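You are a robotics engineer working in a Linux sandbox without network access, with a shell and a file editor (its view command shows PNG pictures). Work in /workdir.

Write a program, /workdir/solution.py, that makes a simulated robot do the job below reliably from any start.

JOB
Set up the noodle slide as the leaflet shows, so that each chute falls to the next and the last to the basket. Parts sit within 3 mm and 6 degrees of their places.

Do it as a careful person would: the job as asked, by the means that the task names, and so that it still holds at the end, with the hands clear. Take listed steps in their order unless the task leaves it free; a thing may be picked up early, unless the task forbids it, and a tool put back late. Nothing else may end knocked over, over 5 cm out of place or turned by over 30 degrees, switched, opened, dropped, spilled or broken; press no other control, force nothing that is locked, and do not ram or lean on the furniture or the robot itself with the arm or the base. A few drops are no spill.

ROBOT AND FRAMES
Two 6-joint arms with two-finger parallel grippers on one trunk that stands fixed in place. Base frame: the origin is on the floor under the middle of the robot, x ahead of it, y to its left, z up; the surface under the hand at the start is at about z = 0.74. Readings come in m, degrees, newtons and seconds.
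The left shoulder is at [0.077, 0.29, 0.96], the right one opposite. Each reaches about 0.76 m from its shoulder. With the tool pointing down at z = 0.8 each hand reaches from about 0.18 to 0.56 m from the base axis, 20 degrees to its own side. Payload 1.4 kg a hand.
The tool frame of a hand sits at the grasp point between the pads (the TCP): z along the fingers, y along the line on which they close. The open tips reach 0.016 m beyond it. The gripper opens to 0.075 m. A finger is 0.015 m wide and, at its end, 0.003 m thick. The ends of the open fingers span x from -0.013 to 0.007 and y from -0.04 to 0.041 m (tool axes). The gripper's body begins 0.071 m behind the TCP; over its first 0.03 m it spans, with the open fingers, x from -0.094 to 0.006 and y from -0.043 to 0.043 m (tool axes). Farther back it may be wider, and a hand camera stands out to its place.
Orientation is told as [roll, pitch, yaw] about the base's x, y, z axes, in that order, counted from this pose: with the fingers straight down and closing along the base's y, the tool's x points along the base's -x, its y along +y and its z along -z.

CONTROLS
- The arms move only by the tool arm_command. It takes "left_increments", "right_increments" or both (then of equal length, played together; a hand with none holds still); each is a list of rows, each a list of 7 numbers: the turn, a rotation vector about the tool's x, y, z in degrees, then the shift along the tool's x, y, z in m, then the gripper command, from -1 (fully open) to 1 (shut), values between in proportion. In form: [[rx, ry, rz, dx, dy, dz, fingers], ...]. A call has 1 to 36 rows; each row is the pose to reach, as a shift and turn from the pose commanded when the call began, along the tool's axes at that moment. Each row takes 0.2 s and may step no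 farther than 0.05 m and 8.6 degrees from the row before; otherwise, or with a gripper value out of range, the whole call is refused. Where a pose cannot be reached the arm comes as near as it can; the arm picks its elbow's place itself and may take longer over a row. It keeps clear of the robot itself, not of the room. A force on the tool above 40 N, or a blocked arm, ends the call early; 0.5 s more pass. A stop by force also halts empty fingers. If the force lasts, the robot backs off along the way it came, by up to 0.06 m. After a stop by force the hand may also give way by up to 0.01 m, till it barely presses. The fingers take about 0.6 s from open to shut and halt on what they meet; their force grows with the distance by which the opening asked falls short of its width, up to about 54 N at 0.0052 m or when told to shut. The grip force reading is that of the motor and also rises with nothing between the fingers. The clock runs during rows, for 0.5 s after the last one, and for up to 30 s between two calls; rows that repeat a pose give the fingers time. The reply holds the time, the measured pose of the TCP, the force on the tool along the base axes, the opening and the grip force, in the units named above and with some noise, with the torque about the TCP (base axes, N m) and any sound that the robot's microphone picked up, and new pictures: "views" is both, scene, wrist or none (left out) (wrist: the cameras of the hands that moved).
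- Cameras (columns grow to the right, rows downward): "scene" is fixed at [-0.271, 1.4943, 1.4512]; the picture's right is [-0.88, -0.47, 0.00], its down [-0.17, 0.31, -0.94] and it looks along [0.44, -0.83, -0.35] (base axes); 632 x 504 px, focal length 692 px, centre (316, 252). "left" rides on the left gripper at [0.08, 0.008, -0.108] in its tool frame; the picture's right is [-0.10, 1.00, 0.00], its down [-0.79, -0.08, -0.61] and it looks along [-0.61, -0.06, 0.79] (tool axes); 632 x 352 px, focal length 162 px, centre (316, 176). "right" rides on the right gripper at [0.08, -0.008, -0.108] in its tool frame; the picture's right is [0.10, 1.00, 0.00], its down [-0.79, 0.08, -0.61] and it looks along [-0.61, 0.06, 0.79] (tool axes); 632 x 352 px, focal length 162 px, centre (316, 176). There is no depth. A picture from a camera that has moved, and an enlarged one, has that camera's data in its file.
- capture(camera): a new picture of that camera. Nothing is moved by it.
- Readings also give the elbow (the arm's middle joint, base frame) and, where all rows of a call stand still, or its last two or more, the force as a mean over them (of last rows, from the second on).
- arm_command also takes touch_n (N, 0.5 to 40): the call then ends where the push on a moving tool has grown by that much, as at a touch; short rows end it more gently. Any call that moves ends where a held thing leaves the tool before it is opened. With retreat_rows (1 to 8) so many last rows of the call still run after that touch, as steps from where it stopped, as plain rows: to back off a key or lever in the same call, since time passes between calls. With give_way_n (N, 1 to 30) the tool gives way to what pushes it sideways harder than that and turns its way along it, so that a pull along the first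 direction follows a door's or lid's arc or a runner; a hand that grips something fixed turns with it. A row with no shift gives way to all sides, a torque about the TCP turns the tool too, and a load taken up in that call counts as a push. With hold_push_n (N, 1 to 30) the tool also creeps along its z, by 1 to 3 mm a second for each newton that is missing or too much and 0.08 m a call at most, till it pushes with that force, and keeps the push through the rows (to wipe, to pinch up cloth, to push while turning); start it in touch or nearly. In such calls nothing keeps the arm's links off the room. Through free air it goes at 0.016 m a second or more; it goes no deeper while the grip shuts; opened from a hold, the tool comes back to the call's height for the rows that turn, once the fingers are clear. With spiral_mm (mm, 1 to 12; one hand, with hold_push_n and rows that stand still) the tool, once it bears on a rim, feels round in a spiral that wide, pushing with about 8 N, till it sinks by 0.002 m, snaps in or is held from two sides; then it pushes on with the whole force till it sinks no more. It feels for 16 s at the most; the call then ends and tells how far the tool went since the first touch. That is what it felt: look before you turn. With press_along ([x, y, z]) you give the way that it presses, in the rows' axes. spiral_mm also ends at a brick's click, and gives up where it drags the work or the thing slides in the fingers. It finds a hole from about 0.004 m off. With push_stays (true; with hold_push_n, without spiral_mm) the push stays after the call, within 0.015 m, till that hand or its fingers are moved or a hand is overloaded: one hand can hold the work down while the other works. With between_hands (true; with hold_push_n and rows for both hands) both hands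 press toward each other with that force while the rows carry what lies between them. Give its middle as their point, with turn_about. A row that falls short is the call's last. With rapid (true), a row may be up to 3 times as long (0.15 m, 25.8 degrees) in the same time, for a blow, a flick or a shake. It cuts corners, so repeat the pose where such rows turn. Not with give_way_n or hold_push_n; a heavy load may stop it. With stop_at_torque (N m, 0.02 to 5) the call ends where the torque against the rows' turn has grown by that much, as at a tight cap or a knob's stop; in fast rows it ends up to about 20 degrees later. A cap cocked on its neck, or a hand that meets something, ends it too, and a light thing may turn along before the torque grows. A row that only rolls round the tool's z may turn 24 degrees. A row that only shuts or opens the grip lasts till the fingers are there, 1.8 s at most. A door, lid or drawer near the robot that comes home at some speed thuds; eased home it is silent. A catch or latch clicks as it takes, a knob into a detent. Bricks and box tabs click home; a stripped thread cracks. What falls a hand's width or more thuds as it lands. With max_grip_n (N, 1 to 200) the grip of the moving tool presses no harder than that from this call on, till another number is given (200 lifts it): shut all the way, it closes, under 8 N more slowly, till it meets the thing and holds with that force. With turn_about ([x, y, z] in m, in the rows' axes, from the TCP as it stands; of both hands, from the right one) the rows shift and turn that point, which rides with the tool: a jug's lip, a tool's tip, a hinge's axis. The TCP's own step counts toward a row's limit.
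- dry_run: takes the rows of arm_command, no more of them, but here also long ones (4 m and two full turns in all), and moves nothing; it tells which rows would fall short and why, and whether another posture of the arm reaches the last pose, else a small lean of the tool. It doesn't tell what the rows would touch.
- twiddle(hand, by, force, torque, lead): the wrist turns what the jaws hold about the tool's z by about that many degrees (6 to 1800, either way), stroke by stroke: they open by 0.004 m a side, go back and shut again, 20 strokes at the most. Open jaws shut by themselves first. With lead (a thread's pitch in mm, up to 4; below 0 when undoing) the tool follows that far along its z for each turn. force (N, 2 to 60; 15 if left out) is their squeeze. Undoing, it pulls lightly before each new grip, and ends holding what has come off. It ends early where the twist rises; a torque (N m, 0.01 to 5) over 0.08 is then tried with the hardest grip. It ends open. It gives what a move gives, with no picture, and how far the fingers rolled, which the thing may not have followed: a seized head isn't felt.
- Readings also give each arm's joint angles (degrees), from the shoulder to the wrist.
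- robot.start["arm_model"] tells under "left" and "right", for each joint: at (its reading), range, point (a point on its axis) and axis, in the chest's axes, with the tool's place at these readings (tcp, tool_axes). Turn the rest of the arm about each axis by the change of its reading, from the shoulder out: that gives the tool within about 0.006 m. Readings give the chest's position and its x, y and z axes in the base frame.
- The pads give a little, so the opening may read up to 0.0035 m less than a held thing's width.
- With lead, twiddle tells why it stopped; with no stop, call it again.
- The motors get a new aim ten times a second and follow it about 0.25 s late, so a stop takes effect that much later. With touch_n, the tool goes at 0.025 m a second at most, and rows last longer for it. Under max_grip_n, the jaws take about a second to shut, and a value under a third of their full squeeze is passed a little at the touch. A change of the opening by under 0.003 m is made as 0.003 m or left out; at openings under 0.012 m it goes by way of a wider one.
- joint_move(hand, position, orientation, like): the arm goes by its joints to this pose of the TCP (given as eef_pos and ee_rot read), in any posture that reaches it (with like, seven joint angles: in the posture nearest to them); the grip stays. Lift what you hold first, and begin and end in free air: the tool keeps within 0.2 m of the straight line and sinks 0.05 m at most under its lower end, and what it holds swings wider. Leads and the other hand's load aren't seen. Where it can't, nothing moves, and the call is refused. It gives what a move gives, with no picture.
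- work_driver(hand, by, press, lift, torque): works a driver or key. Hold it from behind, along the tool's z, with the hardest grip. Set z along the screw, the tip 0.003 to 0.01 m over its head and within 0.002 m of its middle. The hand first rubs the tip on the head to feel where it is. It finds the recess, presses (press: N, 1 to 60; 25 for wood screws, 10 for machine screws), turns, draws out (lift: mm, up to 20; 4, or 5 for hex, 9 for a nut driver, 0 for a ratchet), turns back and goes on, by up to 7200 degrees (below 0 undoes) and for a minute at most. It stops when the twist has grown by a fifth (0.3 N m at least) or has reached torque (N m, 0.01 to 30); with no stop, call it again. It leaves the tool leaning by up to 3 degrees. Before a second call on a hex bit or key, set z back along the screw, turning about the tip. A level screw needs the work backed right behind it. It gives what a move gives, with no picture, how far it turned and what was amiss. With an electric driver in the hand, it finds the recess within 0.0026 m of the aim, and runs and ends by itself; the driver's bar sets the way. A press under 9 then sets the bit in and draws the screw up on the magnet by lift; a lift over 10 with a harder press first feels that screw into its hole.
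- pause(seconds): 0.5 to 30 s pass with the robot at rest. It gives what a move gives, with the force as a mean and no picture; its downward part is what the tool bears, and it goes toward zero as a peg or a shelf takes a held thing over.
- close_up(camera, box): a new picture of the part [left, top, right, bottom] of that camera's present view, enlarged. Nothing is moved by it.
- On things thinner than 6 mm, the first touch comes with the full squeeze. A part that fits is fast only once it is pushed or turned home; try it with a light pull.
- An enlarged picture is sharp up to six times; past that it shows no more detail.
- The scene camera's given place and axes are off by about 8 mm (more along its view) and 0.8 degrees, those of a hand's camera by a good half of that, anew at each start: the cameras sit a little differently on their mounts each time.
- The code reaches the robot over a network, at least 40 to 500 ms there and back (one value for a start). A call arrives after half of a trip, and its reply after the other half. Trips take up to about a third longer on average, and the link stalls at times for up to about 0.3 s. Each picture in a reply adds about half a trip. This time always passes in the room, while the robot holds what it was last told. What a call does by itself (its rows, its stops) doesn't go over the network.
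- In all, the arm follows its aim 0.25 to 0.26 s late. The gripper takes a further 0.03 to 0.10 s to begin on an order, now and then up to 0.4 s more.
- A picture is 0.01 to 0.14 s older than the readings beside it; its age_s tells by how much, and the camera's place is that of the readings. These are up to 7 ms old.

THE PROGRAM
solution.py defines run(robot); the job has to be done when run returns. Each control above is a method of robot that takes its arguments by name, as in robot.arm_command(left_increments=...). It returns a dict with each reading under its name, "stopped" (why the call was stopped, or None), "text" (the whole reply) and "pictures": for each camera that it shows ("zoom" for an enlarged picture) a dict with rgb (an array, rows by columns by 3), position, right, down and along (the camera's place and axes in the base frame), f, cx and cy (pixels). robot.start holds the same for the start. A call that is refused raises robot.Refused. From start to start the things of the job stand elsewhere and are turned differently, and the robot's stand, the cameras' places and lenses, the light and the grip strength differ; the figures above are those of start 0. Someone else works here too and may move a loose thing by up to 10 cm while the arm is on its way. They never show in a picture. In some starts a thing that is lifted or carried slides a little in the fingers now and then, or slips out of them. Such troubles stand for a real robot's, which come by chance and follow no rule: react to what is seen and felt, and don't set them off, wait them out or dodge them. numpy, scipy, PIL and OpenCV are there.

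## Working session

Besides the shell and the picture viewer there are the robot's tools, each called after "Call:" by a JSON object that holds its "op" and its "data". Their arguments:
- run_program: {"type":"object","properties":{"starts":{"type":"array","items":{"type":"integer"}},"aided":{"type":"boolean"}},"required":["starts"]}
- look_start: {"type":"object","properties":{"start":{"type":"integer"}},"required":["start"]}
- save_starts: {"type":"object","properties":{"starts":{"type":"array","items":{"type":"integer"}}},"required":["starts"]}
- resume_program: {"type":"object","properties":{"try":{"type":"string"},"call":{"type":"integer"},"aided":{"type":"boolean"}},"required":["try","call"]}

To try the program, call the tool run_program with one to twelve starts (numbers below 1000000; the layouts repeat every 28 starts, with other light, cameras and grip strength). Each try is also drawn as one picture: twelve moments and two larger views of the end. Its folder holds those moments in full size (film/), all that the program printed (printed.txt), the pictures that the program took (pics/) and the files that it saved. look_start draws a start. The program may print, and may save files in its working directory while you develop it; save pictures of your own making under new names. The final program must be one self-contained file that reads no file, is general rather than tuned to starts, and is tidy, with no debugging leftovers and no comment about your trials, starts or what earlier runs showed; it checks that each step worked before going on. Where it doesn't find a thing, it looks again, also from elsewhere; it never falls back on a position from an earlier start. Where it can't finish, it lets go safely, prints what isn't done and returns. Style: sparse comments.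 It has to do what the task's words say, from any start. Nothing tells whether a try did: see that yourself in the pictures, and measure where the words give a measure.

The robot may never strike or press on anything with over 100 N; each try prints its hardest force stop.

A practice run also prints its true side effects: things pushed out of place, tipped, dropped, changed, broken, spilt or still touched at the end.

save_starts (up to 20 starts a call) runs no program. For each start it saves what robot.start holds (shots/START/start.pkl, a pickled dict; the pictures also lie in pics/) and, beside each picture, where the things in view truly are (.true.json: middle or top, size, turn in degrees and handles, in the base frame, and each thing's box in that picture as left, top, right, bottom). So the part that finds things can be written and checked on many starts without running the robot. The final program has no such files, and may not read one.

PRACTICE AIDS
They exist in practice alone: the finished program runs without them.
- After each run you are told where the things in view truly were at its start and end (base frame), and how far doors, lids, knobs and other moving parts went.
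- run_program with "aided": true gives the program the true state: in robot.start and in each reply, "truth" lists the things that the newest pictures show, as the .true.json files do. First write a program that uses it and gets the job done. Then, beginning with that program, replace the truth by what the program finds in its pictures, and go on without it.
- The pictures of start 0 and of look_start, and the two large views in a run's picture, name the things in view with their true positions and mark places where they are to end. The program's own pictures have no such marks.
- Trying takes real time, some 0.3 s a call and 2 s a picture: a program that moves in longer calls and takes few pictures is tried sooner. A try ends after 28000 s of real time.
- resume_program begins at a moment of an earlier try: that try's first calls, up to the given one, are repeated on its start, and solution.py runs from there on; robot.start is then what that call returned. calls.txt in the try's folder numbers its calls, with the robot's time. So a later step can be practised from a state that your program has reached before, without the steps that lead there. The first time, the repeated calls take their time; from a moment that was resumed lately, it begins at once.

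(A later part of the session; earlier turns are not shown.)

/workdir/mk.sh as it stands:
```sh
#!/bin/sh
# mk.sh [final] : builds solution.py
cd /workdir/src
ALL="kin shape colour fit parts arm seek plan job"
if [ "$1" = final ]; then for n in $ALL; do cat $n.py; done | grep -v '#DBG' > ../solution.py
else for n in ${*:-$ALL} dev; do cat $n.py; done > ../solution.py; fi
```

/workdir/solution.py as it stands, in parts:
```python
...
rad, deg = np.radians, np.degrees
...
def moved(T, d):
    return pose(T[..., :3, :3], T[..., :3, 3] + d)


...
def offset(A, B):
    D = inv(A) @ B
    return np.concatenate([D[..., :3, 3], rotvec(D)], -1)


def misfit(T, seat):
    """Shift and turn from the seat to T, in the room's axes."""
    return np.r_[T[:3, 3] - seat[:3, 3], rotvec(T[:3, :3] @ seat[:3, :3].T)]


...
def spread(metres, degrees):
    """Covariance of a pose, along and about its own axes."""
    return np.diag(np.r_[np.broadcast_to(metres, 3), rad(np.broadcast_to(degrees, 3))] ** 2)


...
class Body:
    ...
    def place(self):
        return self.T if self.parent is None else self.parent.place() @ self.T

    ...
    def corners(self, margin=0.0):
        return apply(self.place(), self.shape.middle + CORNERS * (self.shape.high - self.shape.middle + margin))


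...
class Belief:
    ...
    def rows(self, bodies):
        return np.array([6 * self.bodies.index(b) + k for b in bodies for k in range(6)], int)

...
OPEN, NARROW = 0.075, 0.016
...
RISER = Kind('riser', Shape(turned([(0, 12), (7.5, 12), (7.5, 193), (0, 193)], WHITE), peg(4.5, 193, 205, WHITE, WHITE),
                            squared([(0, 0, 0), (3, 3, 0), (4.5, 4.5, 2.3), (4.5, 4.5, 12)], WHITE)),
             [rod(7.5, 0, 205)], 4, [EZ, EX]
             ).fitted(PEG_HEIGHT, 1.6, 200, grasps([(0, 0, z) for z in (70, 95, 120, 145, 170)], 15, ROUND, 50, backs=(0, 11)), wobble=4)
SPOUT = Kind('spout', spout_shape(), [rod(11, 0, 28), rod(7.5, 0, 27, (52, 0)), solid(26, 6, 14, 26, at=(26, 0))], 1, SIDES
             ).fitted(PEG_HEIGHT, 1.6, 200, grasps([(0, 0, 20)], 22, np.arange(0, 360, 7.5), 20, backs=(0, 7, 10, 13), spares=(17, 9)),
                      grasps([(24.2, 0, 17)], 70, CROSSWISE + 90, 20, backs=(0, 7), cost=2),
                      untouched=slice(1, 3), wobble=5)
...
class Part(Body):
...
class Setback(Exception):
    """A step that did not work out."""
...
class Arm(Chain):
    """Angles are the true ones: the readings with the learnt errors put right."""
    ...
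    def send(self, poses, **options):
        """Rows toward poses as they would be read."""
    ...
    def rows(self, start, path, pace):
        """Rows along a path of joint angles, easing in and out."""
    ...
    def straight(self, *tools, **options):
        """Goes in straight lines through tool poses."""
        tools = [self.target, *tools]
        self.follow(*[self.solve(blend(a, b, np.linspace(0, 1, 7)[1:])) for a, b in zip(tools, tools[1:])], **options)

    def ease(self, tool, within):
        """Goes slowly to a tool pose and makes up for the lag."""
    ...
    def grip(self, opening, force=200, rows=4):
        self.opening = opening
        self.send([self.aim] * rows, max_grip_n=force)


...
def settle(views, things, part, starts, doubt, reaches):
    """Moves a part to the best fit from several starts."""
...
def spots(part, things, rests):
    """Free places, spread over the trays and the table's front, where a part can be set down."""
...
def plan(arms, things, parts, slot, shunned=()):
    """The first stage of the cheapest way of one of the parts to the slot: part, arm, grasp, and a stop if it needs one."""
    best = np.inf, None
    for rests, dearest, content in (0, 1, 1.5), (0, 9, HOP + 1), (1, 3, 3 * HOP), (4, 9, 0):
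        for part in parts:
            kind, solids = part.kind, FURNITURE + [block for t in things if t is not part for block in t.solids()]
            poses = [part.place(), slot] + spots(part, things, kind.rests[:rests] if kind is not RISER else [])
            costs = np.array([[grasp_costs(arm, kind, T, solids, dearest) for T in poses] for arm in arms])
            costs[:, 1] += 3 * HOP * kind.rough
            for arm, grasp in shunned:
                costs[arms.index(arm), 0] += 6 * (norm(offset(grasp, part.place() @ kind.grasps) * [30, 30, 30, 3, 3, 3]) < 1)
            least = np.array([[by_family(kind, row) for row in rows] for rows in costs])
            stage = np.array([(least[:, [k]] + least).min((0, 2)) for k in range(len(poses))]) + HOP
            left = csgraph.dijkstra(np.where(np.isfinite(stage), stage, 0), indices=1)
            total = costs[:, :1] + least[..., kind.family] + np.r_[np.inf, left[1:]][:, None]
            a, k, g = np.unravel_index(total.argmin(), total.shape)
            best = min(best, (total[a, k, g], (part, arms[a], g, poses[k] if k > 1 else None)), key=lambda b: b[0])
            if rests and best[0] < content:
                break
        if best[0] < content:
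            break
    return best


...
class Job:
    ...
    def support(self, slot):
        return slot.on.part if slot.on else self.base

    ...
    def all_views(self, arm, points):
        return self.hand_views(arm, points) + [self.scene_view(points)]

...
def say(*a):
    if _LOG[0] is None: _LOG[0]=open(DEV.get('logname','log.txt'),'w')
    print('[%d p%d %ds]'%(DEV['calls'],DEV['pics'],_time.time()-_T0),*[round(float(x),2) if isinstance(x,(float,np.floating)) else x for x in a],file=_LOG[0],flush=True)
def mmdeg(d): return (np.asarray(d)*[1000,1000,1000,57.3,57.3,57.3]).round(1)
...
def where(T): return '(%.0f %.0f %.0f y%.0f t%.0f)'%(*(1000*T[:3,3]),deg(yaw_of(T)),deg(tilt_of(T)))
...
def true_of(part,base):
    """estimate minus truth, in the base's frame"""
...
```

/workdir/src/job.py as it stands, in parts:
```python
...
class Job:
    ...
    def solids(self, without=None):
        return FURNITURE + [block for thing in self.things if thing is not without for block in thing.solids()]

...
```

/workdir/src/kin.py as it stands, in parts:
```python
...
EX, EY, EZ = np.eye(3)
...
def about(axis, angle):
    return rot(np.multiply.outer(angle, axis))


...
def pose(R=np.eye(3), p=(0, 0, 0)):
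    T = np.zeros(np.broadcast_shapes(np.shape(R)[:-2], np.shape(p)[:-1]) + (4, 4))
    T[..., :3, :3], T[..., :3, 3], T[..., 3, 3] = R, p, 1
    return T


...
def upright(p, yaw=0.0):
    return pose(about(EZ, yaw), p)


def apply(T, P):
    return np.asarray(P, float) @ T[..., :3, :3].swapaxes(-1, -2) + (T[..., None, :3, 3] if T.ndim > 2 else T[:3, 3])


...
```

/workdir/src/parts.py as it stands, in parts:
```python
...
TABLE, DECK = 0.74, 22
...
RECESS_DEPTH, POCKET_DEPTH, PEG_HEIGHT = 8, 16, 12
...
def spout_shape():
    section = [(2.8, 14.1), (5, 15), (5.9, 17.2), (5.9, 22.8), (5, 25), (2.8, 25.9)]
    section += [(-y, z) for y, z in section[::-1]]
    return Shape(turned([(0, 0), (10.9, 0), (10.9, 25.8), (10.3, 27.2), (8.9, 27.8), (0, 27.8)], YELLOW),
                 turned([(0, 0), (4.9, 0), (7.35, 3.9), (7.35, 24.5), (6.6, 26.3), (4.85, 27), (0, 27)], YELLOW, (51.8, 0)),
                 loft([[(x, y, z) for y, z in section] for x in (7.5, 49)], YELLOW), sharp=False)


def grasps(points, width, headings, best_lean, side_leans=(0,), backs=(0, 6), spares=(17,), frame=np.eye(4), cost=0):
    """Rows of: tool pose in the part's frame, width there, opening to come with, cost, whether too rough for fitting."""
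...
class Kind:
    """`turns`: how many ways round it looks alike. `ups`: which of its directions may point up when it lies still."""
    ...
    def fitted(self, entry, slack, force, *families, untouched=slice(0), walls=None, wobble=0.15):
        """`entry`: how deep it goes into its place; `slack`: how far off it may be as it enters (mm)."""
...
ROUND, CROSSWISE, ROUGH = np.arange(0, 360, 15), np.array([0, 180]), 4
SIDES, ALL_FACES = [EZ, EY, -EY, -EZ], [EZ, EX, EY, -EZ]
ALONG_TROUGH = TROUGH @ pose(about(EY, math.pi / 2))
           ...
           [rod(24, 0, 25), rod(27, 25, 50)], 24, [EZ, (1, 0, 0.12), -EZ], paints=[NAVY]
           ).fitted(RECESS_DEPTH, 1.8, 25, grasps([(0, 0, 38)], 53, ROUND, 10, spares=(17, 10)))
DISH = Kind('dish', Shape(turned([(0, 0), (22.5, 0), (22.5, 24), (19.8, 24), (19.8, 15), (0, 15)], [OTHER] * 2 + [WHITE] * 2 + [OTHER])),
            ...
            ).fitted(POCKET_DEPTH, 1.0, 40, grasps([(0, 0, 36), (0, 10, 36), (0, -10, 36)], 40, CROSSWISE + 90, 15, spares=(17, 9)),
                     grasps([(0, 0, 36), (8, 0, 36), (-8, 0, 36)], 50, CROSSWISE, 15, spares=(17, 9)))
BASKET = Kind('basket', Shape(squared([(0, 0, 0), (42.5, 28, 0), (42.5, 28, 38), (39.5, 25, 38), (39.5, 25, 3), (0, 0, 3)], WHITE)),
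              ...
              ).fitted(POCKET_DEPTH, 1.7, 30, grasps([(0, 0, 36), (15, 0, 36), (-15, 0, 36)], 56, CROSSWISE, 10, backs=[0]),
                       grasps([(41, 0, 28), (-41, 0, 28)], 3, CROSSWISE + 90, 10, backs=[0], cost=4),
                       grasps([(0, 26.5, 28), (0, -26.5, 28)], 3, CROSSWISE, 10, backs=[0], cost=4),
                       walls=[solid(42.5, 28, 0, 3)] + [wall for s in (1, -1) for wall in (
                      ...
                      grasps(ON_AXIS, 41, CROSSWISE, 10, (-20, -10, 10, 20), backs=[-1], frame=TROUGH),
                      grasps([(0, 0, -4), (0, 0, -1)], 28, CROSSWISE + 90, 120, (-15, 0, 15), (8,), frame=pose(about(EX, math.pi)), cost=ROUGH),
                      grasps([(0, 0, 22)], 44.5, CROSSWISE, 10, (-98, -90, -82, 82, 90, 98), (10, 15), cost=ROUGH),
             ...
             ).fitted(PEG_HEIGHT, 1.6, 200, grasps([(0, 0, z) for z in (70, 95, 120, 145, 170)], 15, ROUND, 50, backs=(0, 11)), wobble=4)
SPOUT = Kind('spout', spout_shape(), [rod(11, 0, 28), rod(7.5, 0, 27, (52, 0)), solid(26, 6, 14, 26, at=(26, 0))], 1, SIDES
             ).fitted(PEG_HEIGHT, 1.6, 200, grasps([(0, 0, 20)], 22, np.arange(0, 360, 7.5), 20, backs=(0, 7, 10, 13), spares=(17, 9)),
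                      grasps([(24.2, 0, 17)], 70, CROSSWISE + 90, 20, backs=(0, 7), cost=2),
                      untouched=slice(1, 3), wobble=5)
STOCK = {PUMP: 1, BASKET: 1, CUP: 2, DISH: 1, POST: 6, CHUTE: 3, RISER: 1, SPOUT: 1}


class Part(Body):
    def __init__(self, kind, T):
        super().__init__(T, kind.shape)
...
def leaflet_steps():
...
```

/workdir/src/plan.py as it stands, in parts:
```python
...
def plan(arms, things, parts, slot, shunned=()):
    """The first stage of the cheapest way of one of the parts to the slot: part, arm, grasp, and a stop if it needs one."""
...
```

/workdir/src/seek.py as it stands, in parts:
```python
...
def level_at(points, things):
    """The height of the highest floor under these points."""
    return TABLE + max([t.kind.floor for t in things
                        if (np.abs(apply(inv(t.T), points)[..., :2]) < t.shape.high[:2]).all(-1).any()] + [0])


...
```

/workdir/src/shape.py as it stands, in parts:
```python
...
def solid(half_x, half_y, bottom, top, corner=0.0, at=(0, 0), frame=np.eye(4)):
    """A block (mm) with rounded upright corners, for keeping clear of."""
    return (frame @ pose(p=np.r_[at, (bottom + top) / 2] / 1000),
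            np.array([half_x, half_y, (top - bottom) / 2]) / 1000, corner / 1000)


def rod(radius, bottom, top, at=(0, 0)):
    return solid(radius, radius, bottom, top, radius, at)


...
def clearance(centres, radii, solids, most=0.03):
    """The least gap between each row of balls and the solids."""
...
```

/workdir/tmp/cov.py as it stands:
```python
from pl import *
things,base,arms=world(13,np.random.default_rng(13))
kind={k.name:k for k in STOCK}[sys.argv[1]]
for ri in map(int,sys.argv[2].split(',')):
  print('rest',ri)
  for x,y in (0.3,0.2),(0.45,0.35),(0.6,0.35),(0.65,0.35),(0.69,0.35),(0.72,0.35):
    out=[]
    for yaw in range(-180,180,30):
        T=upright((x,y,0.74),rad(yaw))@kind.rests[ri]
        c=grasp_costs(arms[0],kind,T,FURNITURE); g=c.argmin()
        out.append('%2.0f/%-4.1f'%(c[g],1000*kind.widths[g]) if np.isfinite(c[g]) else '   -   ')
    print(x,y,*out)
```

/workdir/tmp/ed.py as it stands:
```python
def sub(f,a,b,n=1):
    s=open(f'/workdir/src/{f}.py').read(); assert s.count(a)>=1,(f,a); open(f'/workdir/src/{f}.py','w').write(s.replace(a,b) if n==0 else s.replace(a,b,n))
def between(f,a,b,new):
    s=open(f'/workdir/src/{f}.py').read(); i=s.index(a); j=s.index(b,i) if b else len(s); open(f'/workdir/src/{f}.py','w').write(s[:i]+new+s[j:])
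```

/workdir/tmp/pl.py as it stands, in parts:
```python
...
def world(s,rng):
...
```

```bash
cd /workdir/tmp; cat > e1.py <<'E'
from ed import *
between('parts.py',"SPOUT = Kind('spout'","STOCK =","""SPOUT = Kind('spout', spout_shape(), [rod(11, 0, 28), rod(7.5, 0, 27, (52, 0)), solid(26, 6, 14, 26, at=(26, 0))], 1,
             [EZ, (-0.068, 1, 0), (-0.068, -1, 0), -EZ]
             ).fitted(PEG_HEIGHT, 1.6, 200, grasps([(0, 0, 20)], 22, np.arange(0, 360, 7.5), 20, backs=(0, 7, 10, 13), spares=(17, 9)),
                      grasps([(24.2, 0, 17)], 70, CROSSWISE + 90, 20, backs=(0, 7, 11), cost=2),
                      grasps([(24.2, 0, -12)], 70, CROSSWISE + 90, 20, backs=(3, 9), frame=OVERTURNED, cost=ROUGH),
                      grasps([(0, 0, -8)], 22, ROUND, 20, backs=(0, 7, 12), frame=OVERTURNED, cost=ROUGH),
                      *[grasps([(0, 14 * s, 0)], 28, CROSSWISE, 0, (-10, 0, 10), (7, 11), frame=pose(about(EX, s * math.pi / 2)), cost=ROUGH)
                        for s in (1, -1)], untouched=slice(1, 3), wobble=5)
""")
sub('parts.py',"SIDES, ALL_FACES = [EZ, EY, -EY, -EZ], [EZ, EX, EY, -EZ]","ALL_FACES, OVERTURNED = [EZ, EX, EY, -EZ], pose(about(EX, math.pi))")
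sub('parts.py',"frame=pose(about(EX, math.pi)), cost=ROUGH),","frame=OVERTURNED, cost=ROUGH),")
E
cat ed.py; python3 e1.py; grep -n "^STOCK" ../src/parts.py; timeout 550 python3 cov.py spout 1,3
```

```text
def sub(f,a,b,n=1):
    s=open(f'/workdir/src/{f}.py').read(); assert s.count(a)>=1,(f,a); open(f'/workdir/src/{f}.py','w').write(s.replace(a,b) if n==0 else s.replace(a,b,n))
def between(f,a,b,new):
    s=open(f'/workdir/src/{f}.py').read(); i=s.index(a); j=s.index(b,i) if b else len(s); open(f'/workdir/src/{f}.py','w').write(s[:i]+new+s[j:])
215:STOCK = {PUMP: 1, BASKET: 1, CUP: 2, DISH: 1, POST: 6, CHUTE: 3, RISER: 1, SPOUT: 1}
rest 1
0.3 0.2  3/70.0  5/70.0  5/70.0  5/70.0  5/70.0  3/70.0  3/70.0  3/70.0  3/70.0  3/70.0  3/70.0  3/70.0
0.45 0.35  3/70.0  4/70.0  5/70.0  5/70.0  5/70.0  5/70.0  3/70.0  3/70.0  3/70.0  3/70.0  3/70.0  3/70.0
0.6 0.35    -     5/70.0    -       -       -       -       -     9/70.0    -       -       -       -   
0.65 0.35    -       -       -       -       -       -       -       -       -       -       -       -   
0.69 0.35    -       -       -       -       -       -       -       -       -       -       -       -   
0.72 0.35    -       -       -       -       -       -       -       -       -       -       -       -   
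rest 3
0.3 0.2    -       -       -       -       -       -       -       -       -       -       -       -   
0.45 0.35    -       -       -       -       -       -       -       -       -       -       -       -   
0.6 0.35    -       -       -       -       -       -       -       -       -       -       -       -   
0.65 0.35    -       -       -       -       -       -       -       -       -       -       -       -   
0.69 0.35    -       -       -       -       -       -       -       -       -       -       -       -   
0.72 0.35    -       -       -       -       -       -       -       -       -       -       -       -   Traceback (most recent call last):
  File "/workdir/tmp/e1.py", line 2, in <module>
    between('parts.py',"SPOUT = Kind('spout'","STOCK =","""SPOUT = Kind('spout', spout_shape(), [rod(11, 0, 28), rod(7.5, 0, 27, (52, 0)), solid(26, 6, 14, 26, at=(26, 0))], 1,
    ~~~~~~~^^^^^^^^^^^^^^^^^^^^^^^^^^^^^^^^^^^^^^^^^^^^^^^^^^^^^^^^^^^^^^^^^^^^^^^^^^^^^^^^^^^^^^^^^^^^^^^^^^^^^^^^^^^^^^^^^^^^^^^^^^^^^^^^^^^^^^^^^^^^^^^^^^^^^^^^^^^^^^^^^^^^^
                 [EZ, (-0.068, 1, 0), (-0.068, -1, 0), -EZ]
                 ^^^^^^^^^^^^^^^^^^^^^^^^^^^^^^^^^^^^^^^^^^
    ...<5 lines>...
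                            for s in (1, -1)], untouched=slice(1, 3), wobble=5)
                            ^^^^^^^^^^^^^^^^^^^^^^^^^^^^^^^^^^^^^^^^^^^^^^^^^^^
    """)
    ^^^^
  File "/workdir/tmp/ed.py", line 4, in between
    s=open(f'/workdir/src/{f}.py').read(); i=s.index(a); j=s.index(b,i) if b else len(s); open(f'/workdir/src/{f}.py','w').write(s[:i]+new+s[j:])
      ~~~~^^^^^^^^^^^^^^^^^^^^^^^^
FileNotFoundError: [Errno 2] No such file or directory: '/workdir/src/parts.py.py'
```

```bash
cd /workdir/tmp; sed -i "s/'parts.py'/'parts'/" e1.py; python3 e1.py; timeout 550 python3 cov.py spout 1,3
```

```text
rest 1
0.3 0.2  2/28.0  2/28.0  2/28.0  2/28.0  2/28.0  2/28.0  2/28.0  2/28.0  2/28.0  2/28.0  2/28.0  2/28.0
0.45 0.35  2/28.0  2/28.0  2/28.0  2/28.0  2/28.0  2/28.0  2/28.0  2/28.0  2/28.0  2/28.0  2/28.0  2/28.0
0.6 0.35  3/28.0  3/28.0  3/28.0  3/28.0  3/28.0  3/28.0  3/28.0  3/28.0  3/28.0  3/28.0  3/28.0  3/28.0
0.65 0.35  3/28.0  3/28.0  5/28.0    -     4/28.0  3/28.0  3/28.0  3/28.0  3/28.0    -     7/28.0  3/28.0
0.69 0.35  3/28.0  3/28.0    -       -       -     3/28.0  3/28.0  3/28.0    -       -       -     3/28.0
0.72 0.35  5/28.0    -       -       -       -     3/28.0  3/28.0  3/28.0    -       -       -       -   
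rest 3
0.3 0.2  2/22.0  2/22.0  2/22.0  2/22.0  2/22.0  2/22.0  2/22.0  2/22.0  2/22.0  2/22.0  2/22.0  2/22.0
0.45 0.35  2/22.0  2/22.0  2/22.0  2/22.0  2/22.0  2/22.0  2/22.0  2/22.0  2/22.0  2/22.0  2/22.0  2/22.0
0.6 0.35  2/22.0  2/22.0  2/22.0  2/22.0  2/22.0  2/22.0  2/22.0  2/22.0  2/22.0  2/22.0  2/22.0  2/22.0
0.65 0.35  2/22.0  2/22.0  2/22.0  2/22.0  2/22.0  2/22.0  2/22.0  2/22.0  2/22.0  2/22.0  2/22.0  2/22.0
0.69 0.35  2/22.0  2/22.0  2/22.0  2/70.0  2/22.0  2/22.0  2/22.0  2/22.0  2/22.0  2/22.0  2/22.0  2/22.0
0.72 0.35  2/22.0  2/22.0  3/22.0  3/70.0  3/70.0  3/22.0  3/22.0  3/22.0  2/22.0  3/70.0  3/70.0  2/22.0
```

```bash
cd /workdir/tmp; cat > pc.py <<'E'
from pl import *
rng=np.random.default_rng(int(sys.argv[3]) if len(sys.argv)>3 else 1)
for name in sys.argv[1].split(','):
  kind={k.name:k for k in STOCK}[name]
  for ri in range(len(kind.rests)):
    out=[]
    for trial in range(int(sys.argv[2])):
        s=int(rng.integers(14)); things,base,arms=world(s,rng); slots=leaflet_steps()
        ks=[i for i,sl in enumerate(slots) if sl.kind is kind]; n=ks[rng.integers(len(ks))]
        for sl in slots[:n]:
            ps=[p for p in things if p.kind is sl.kind and not getattr(p,'done',0)]
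            if ps: ps[0].T=base.T@sl.home; ps[0].done=1
        ps=[p for p in things if p.kind is kind and not getattr(p,'done',0)]
        if not ps: continue
        part=ps[0]; sol=[b for t in things if t is not part for b in t.solids()]; p0=part.T[:3,3].copy()
        while True:
            p=p0+rng.uniform(0,1)*(base.T[:3,3]-p0)+rng.normal(size=3)*0.05; p[2]=level_at(p,things)
            part.T=upright(p,rng.uniform(0,7))@kind.rests[ri]
            if clearance(apply(part.T,kind.skin)[None]+0.002*EZ,0,sol)[0]>0 and p[0]>0.27: break
        t0=time.time(); txt='%d(%.0f,%.0f,%.0f)'%(s,*(1000*p[:2]),1000*(p[2]-TABLE))
        for hop in range(5):
            cost,step=plan(arms,things,[part],base.T@slots[n].home)
            if step is None: txt+='FAIL'; break
            txt+='w%.0f'%(1000*kind.widths[step[2]])
            if step[3] is None: break
            part.T=step[3]; txt+='>'
        out.append(txt+':%.0fs'%(time.time()-t0))
    print(name,ri,*out,flush=True)
E
(timeout 570 python3 pc.py spout,post,riser 5 > pc1.txt 2>&1 &) ; timeout 570 python3 pc.py pump,cup,basket 4 > pc2.txt 2>&1; sleep 5; cat pc1.txt pc2.txt | cut -c1-250
```

```text
spout 0 6(487,-325,5)w22:0s 7(429,16,22)w22:1s 5(529,-191,5)w22>w22:13s 8(580,-4,22)FAIL:58s 4(509,-182,5)w22:0s
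spout 1 0(656,-337,0)FAIL:54s 1(543,-81,5)FAIL:54s 11(452,-176,5)w70:0s 5(542,-320,5)w28>w70:59s 0(452,-188,5)w28>w70:56s
pump 0 6(543,-209,22)w40:0s 7(443,-66,22)w40:0s 1(481,234,22)w50:0s 10(583,-106,22)w40:0s
pump 1 0(482,-8,22)w50>w40:4s 6(458,-124,22)w50:0s 8(491,82,22)w50>w50:23s 5(496,83,22)w50>w40:3s
pump 2 10(495,-107,22)w40>w40:3s 8(550,-43,22)FAIL:21s 12(544,-135,22)w40:0s 13(526,-44,22)w40>w40:3s
pump 3 12(476,-68,22)FAIL:19s 0(504,-46,22)FAIL:20s 6(423,-135,22)FAIL:19s 4(517,-116,22)FAIL:20s
cup 0 13(480,-310,5)w53:1s 10(555,-79,22)w53:0s 13(476,39,22)w53:0s 8(469,-303,5)w53:0s
cup 1 12(493,-247,5)w53>w53:13s 13(508,37,22)w53:1s 8(561,89,22)w53:2s 9(608,5,22)w53>w53:13s
cup 2 13(479,-403,5)FAIL:13s 11(500,-20,22)FAIL:14s 11(481,69,22)FAIL:14s 10(536,-16,22)FAIL:13s
basket 0 3(681,416,0)w56>w56:1s 0(524,116,22)w56:0s 2(414,29,22)w56:0s 8(461,196,22)w56:0s
basket 1 1(590,568,0)w3>w56:8s 2(507,-35,22)w56>w56:1s 9(494,-21,22)w56>w56:1s 12(613,89,22)w3>w56:8s
basket 2 8(440,215,22)w3>w56:9s 9(546,222,22)FAIL:8s 9(524,93,22)FAIL:9s 13(498,29,22)w3>w56:8s
basket 3 13(522,447,0)FAIL:8s 4(435,143,22)FAIL:8s 4(548,34,22)FAIL:8s 2(573,415,0)FAIL:8s
```

```bash
cd /workdir/tmp; cat > e1.py <<'E'
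from ed import *
sub('parts',""").fitted(RECESS_DEPTH, 1.8, 25, grasps([(0, 0, 38)], 53, ROUND, 10, spares=(17, 10)))""",
""").fitted(RECESS_DEPTH, 1.8, 25, grasps([(0, 0, 38)], 53, ROUND, 10, spares=(17, 10)),
                    grasps([(0, 0, -25)], 50, ROUND, 10, frame=OVERTURNED, cost=ROUGH))""")
sub('parts',"""50, CROSSWISE, 15, spares=(17, 9)))""","""50, CROSSWISE, 15, spares=(17, 9)),
                     grasps([(0, 0, -20)], 40, CROSSWISE + 90, 15, frame=OVERTURNED, cost=ROUGH),
                     grasps([(0, 0, -20)], 50, CROSSWISE, 15, frame=OVERTURNED, cost=ROUGH))""")
sub('parts',"""10, backs=[0], cost=4),
                       walls""","""10, backs=[0], cost=ROUGH),
                       grasps([(x, 0, -15) for x in (0, 20, -20)], 56, CROSSWISE, 10, frame=OVERTURNED, cost=ROUGH),
                       grasps([(0, 19, z) for z in (0, 10)], 38, CROSSWISE, 0, frame=pose(about(EX, math.pi / 2)), cost=ROUGH),
                       walls""")
sub('parts',"backs=[0], cost=4),","backs=[0], cost=ROUGH),")
E
python3 e1.py; grep -n "ROUGH" ../src/parts.py | head -3; sleep 100; cat pc1.txt | cut -c1-250; (timeout 400 python3 pc.py post,riser 5 > pc1.txt 2>&1 &) ; timeout 400 python3 pc.py pump,cup,basket 3 2 > pc2.txt 2>&1; cat pc1.txt pc2.txt | cut -c1-250
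```

```text
46:TROUGH = pose(about(EY, rad(5)), (0, 0, 0.03565))
47:END_FOR_END = TROUGH @ upright((0, 0, 0), math.pi) @ inv(TROUGH)
74:        return 1000 * apply(TROUGH, np.c_[np.full(len(section), x), section] / 1000)
spout 0 6(487,-325,5)w22:0s 7(429,16,22)w22:1s 5(529,-191,5)w22>w22:13s 8(580,-4,22)FAIL:58s 4(509,-182,5)w22:0s
spout 1 0(656,-337,0)FAIL:54s 1(543,-81,5)FAIL:54s 11(452,-176,5)w70:0s 5(542,-320,5)w28>w70:59s 0(452,-188,5)w28>w70:56s
post 0 6(488,-279,5)w26:0s 11(558,-296,5)w26:0s 0(558,-36,22)w26:0s 5(418,7,22)w26:1s 11(426,-171,5)w26:0s
post 1 4(481,-180,5)w26>w26:51s 1(527,92,22)FAIL:52s 13(481,-264,5)w26>w26:43s 7(438,-367,5)w26:2s 5(485,-216,5)FAIL:35s
riser 0 6(507,-431,5)w15:0s 2(589,-229,5)w15:0s 8(557,-39,22)w15:0s 11(513,-312,5)w15:0s 5(486,-129,0)w15:0s
riser 1 11(626,-347,5)FAIL:2s 6(515,-298,5)FAIL:2s 9(520,-143,5)FAIL:2s 5(477,-283,5)w15:1s 13(470,-293,5)w15:1s
pump 0 11(541,-59,22)w40:0s 3(473,-87,22)w40:0s 0(460,-83,22)w40:0s
pump 1 3(473,59,22)w50>w40:5s 10(634,-110,22)FAIL:35s 4(477,-49,22)w50>w40:6s
pump 2 5(434,27,22)w40>w40:35s 8(478,17,22)w40>w40:6s 1(411,86,22)w40:0s
pump 3 6(394,-93,22)w40>w40:35s 1(579,6,22)w40>w40:32s 0(425,-26,22)w40>w40:25s
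cup 0 1(498,-12,0)w53:0s 0(486,-82,22)w53:0s 8(449,-282,5)w53:0s
cup 1 8(428,66,22)w53:1s 1(327,-132,0)w53:1s 8(480,-347,5)w53>w53:23s
cup 2 5(497,-438,5)w50>w53:22s 7(449,-71,22)w50>w53:18s 9(482,-312,5)w50>w53:22s
basket 0 2(504,20,22)w56:0s 13(506,73,22)w56:0s 0(482,107,22)w56:0s
basket 1 6(428,316,0)w38>w56:13s 6(563,392,0)w3>w56:13s 9(515,72,22)w56>w56:2s
basket 2 11(540,453,0)FAIL:13s 9(577,517,0)FAIL:15s 5(532,453,0)FAIL:14s
basket 3 9(505,38,22)w56>w56:14s 3(563,7,22)w56>w56:13s 12(539,45,22)w56>w56:14s
```

```bash
cd /workdir/tmp; cat > e1.py <<'E'
from ed import *
sub('parts',"""grasps([(0, 19, z) for z in (0, 10)], 38, CROSSWISE, 0, frame=pose(about(EX, math.pi / 2)), cost=ROUGH),""",
"""*[grasps([(0, 19 * s, 15)], 38, CROSSWISE, 0, frame=ON_SIDE[s], cost=ROUGH) for s in ON_SIDE],""")
sub('parts',"""*[grasps([(0, 14 * s, 0)], 28, CROSSWISE, 0, (-10, 0, 10), (7, 11), frame=pose(about(EX, s * math.pi / 2)), cost=ROUGH)
                        for s in (1, -1)], untouched""","""*[grasps([(0, 14 * s, 0)], 28, CROSSWISE, 0, (-10, 0, 10), (7, 11), frame=ON_SIDE[s], cost=ROUGH) for s in ON_SIDE],
                      untouched""")
sub('parts',"ALL_FACES, OVERTURNED = [EZ, EX, EY, -EZ], pose(about(EX, math.pi))","""ALL_FACES = [EZ, EX, EY, -EZ]
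OVERTURNED, ON_SIDE = pose(about(EX, math.pi)), {s: pose(about(EX, s * math.pi / 2)) for s in (1, -1)}""")
sub('plan',"spots(part, things, kind.rests[:rests] if kind is not RISER else [])","spots(part, things, kind.rests[kind is RISER:rests])")
E
python3 e1.py
cat > ../src/xp.py <<'E'


_follow=Arm.follow
def follow(self,*legs,pace=0.03,rest=4,**o):
    d=DEV.get('drop')
    if not(self.held and d==self.held and pace==0.03): return _follow(self,*legs,pace=pace,rest=rest,**o)
    DEV['drop']=None; rows=[self.aim]
    for leg in legs: rows+=self.rows(rows[-1],leg,pace)
    k=max(1,int(DEV['rng'].uniform(0.05,0.55)*len(rows))); self.send(rows[1:k+1]+[rows[k]]*2)
    say('DROP',self.held.kind.name,where(self.held.place())); self.opening=min(OPEN,self.width+0.008); self.send([self.aim]*3); self.opening=0; self.send([self.aim]*5)
    raise Setback('dropped')
Arm.follow=follow
_pick=Job.pick
def pick(self,arm,part,g):
    if 'rng' not in DEV:
        DEV['rng']=np.random.default_rng(int(1e4*abs(self.base.T[0,3]))); DEV['todo']=list(DEV['rng'].permutation(['post','chute','cup','basket','pump','riser','spout','post','chute'])[:3]); say('WILL DROP',DEV['todo'])
    _pick(self,arm,part,g)
    if arm.held and part.kind.name in DEV['todo'] and DEV['rng'].uniform()<{'post':0.4,'chute':0.5}.get(part.kind.name,1): DEV['todo'].remove(part.kind.name); DEV['drop']=part
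Job.pick=pick
PATIENCE=16
def creep(arm,tool,way,stop):
    aim=arm.target
    for _ in range(20):
        miss=misfit(arm.tool,tool)[:3]; along=miss@way
        if along>stop-0.0005: break
        aim=moved(aim,way*np.clip(0.4*(stop-along),0.0005,0.002)-0.25*(miss-along*way)); arm.straight(aim,pace=0.002,rest=2)
def rock(self, arm, slot, opening):
    part, riser = arm.held, self.support(slot)
    riser.T = riser.home
    seat, foot = self.seat(slot), apply(riser.place(), PEG_HEIGHT / 1000 * EZ)
    level = moved(seat, misfit(part.place(), seat)[2] * EZ)
    others = [thing for thing in self.things if thing not in (part, riser)]
    def tipped(T, angle):
        R = about(seat[:3, 1], rad(angle))
        return pose(R, foot - R @ foot) @ T
    arm.straight(arm.tool, pace=0.003, rest=2)
    V=[(e,z,n) for e in (-3,-1.5,0) for z in (0,2) for n in (0,3)]*2
    for n,(end,dz,nose) in enumerate([V[k] for k in DEV['rng'].permutation(len(V))]+[(-1.5,1,3)]):
        tool=moved(level,dz/1000*EZ)@pose(about(EY,rad(nose)))@inv(part.T)
        arm.ease(tipped(tool,-6),0.003); a=mmdeg(offset(seat, part.place()))
        arm.ease(tipped(tool,-2.5),0.002)
        arm.straight(tipped(arm.target,2.5+end*0.29-0.8),pace=0.002,rest=2); c=DEV['calls']
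        creep(arm,tool,seat[:3,0],end/1000); b=mmdeg(offset(seat, part.place())); c=DEV['calls']-c
        arm.grip(opening, rows=16); h=mmdeg(offset(seat, part.place()))
        views, droop = self.all_views(arm, part.corners(0.02)), pose(about(EY, rad(3.5)))
        free = settle(views, others, Part(SPOUT, seat), [tipped(seat, angle) @ droop for angle in (0, 1.5, 3)], spread([0.003, 0.003, 0.001], 2), (20, 10, 4))
        say('TRIAL',end,dz,nose,c,a[:3],b,h[:3],'=>',mmdeg(offset(seat, free.T)),free.match,true_of(riser, self.base))
        if free.match < 0.5 or n==len(V): return
        arm.ease(free.T @ inv(part.T), 0.0015)
        arm.grip(0, SPOUT.force)
        if abs(arm.width - arm.held_width) > 0.004: return
Job.rock=rock
E
cd ..; ./mk.sh; cat src/xp.py >> solution.py; python3 -c "import solution"; cd tmp; timeout 300 python3 pc.py riser 5 | cut -c1-250
```

```text
riser 0 6(539,-295,5)w15:0s 7(489,-308,5)w15:0s 0(592,-411,5)w15:0s 10(616,-324,5)w15:0s 9(605,-371,5)w15:0s
riser 1 12(580,-57,22)FAIL:11s 10(578,-331,5)w15>w15:12s 4(526,-266,5)w15:1s 13(459,-158,22)w15:1s 3(515,-329,5)FAIL:11s
```

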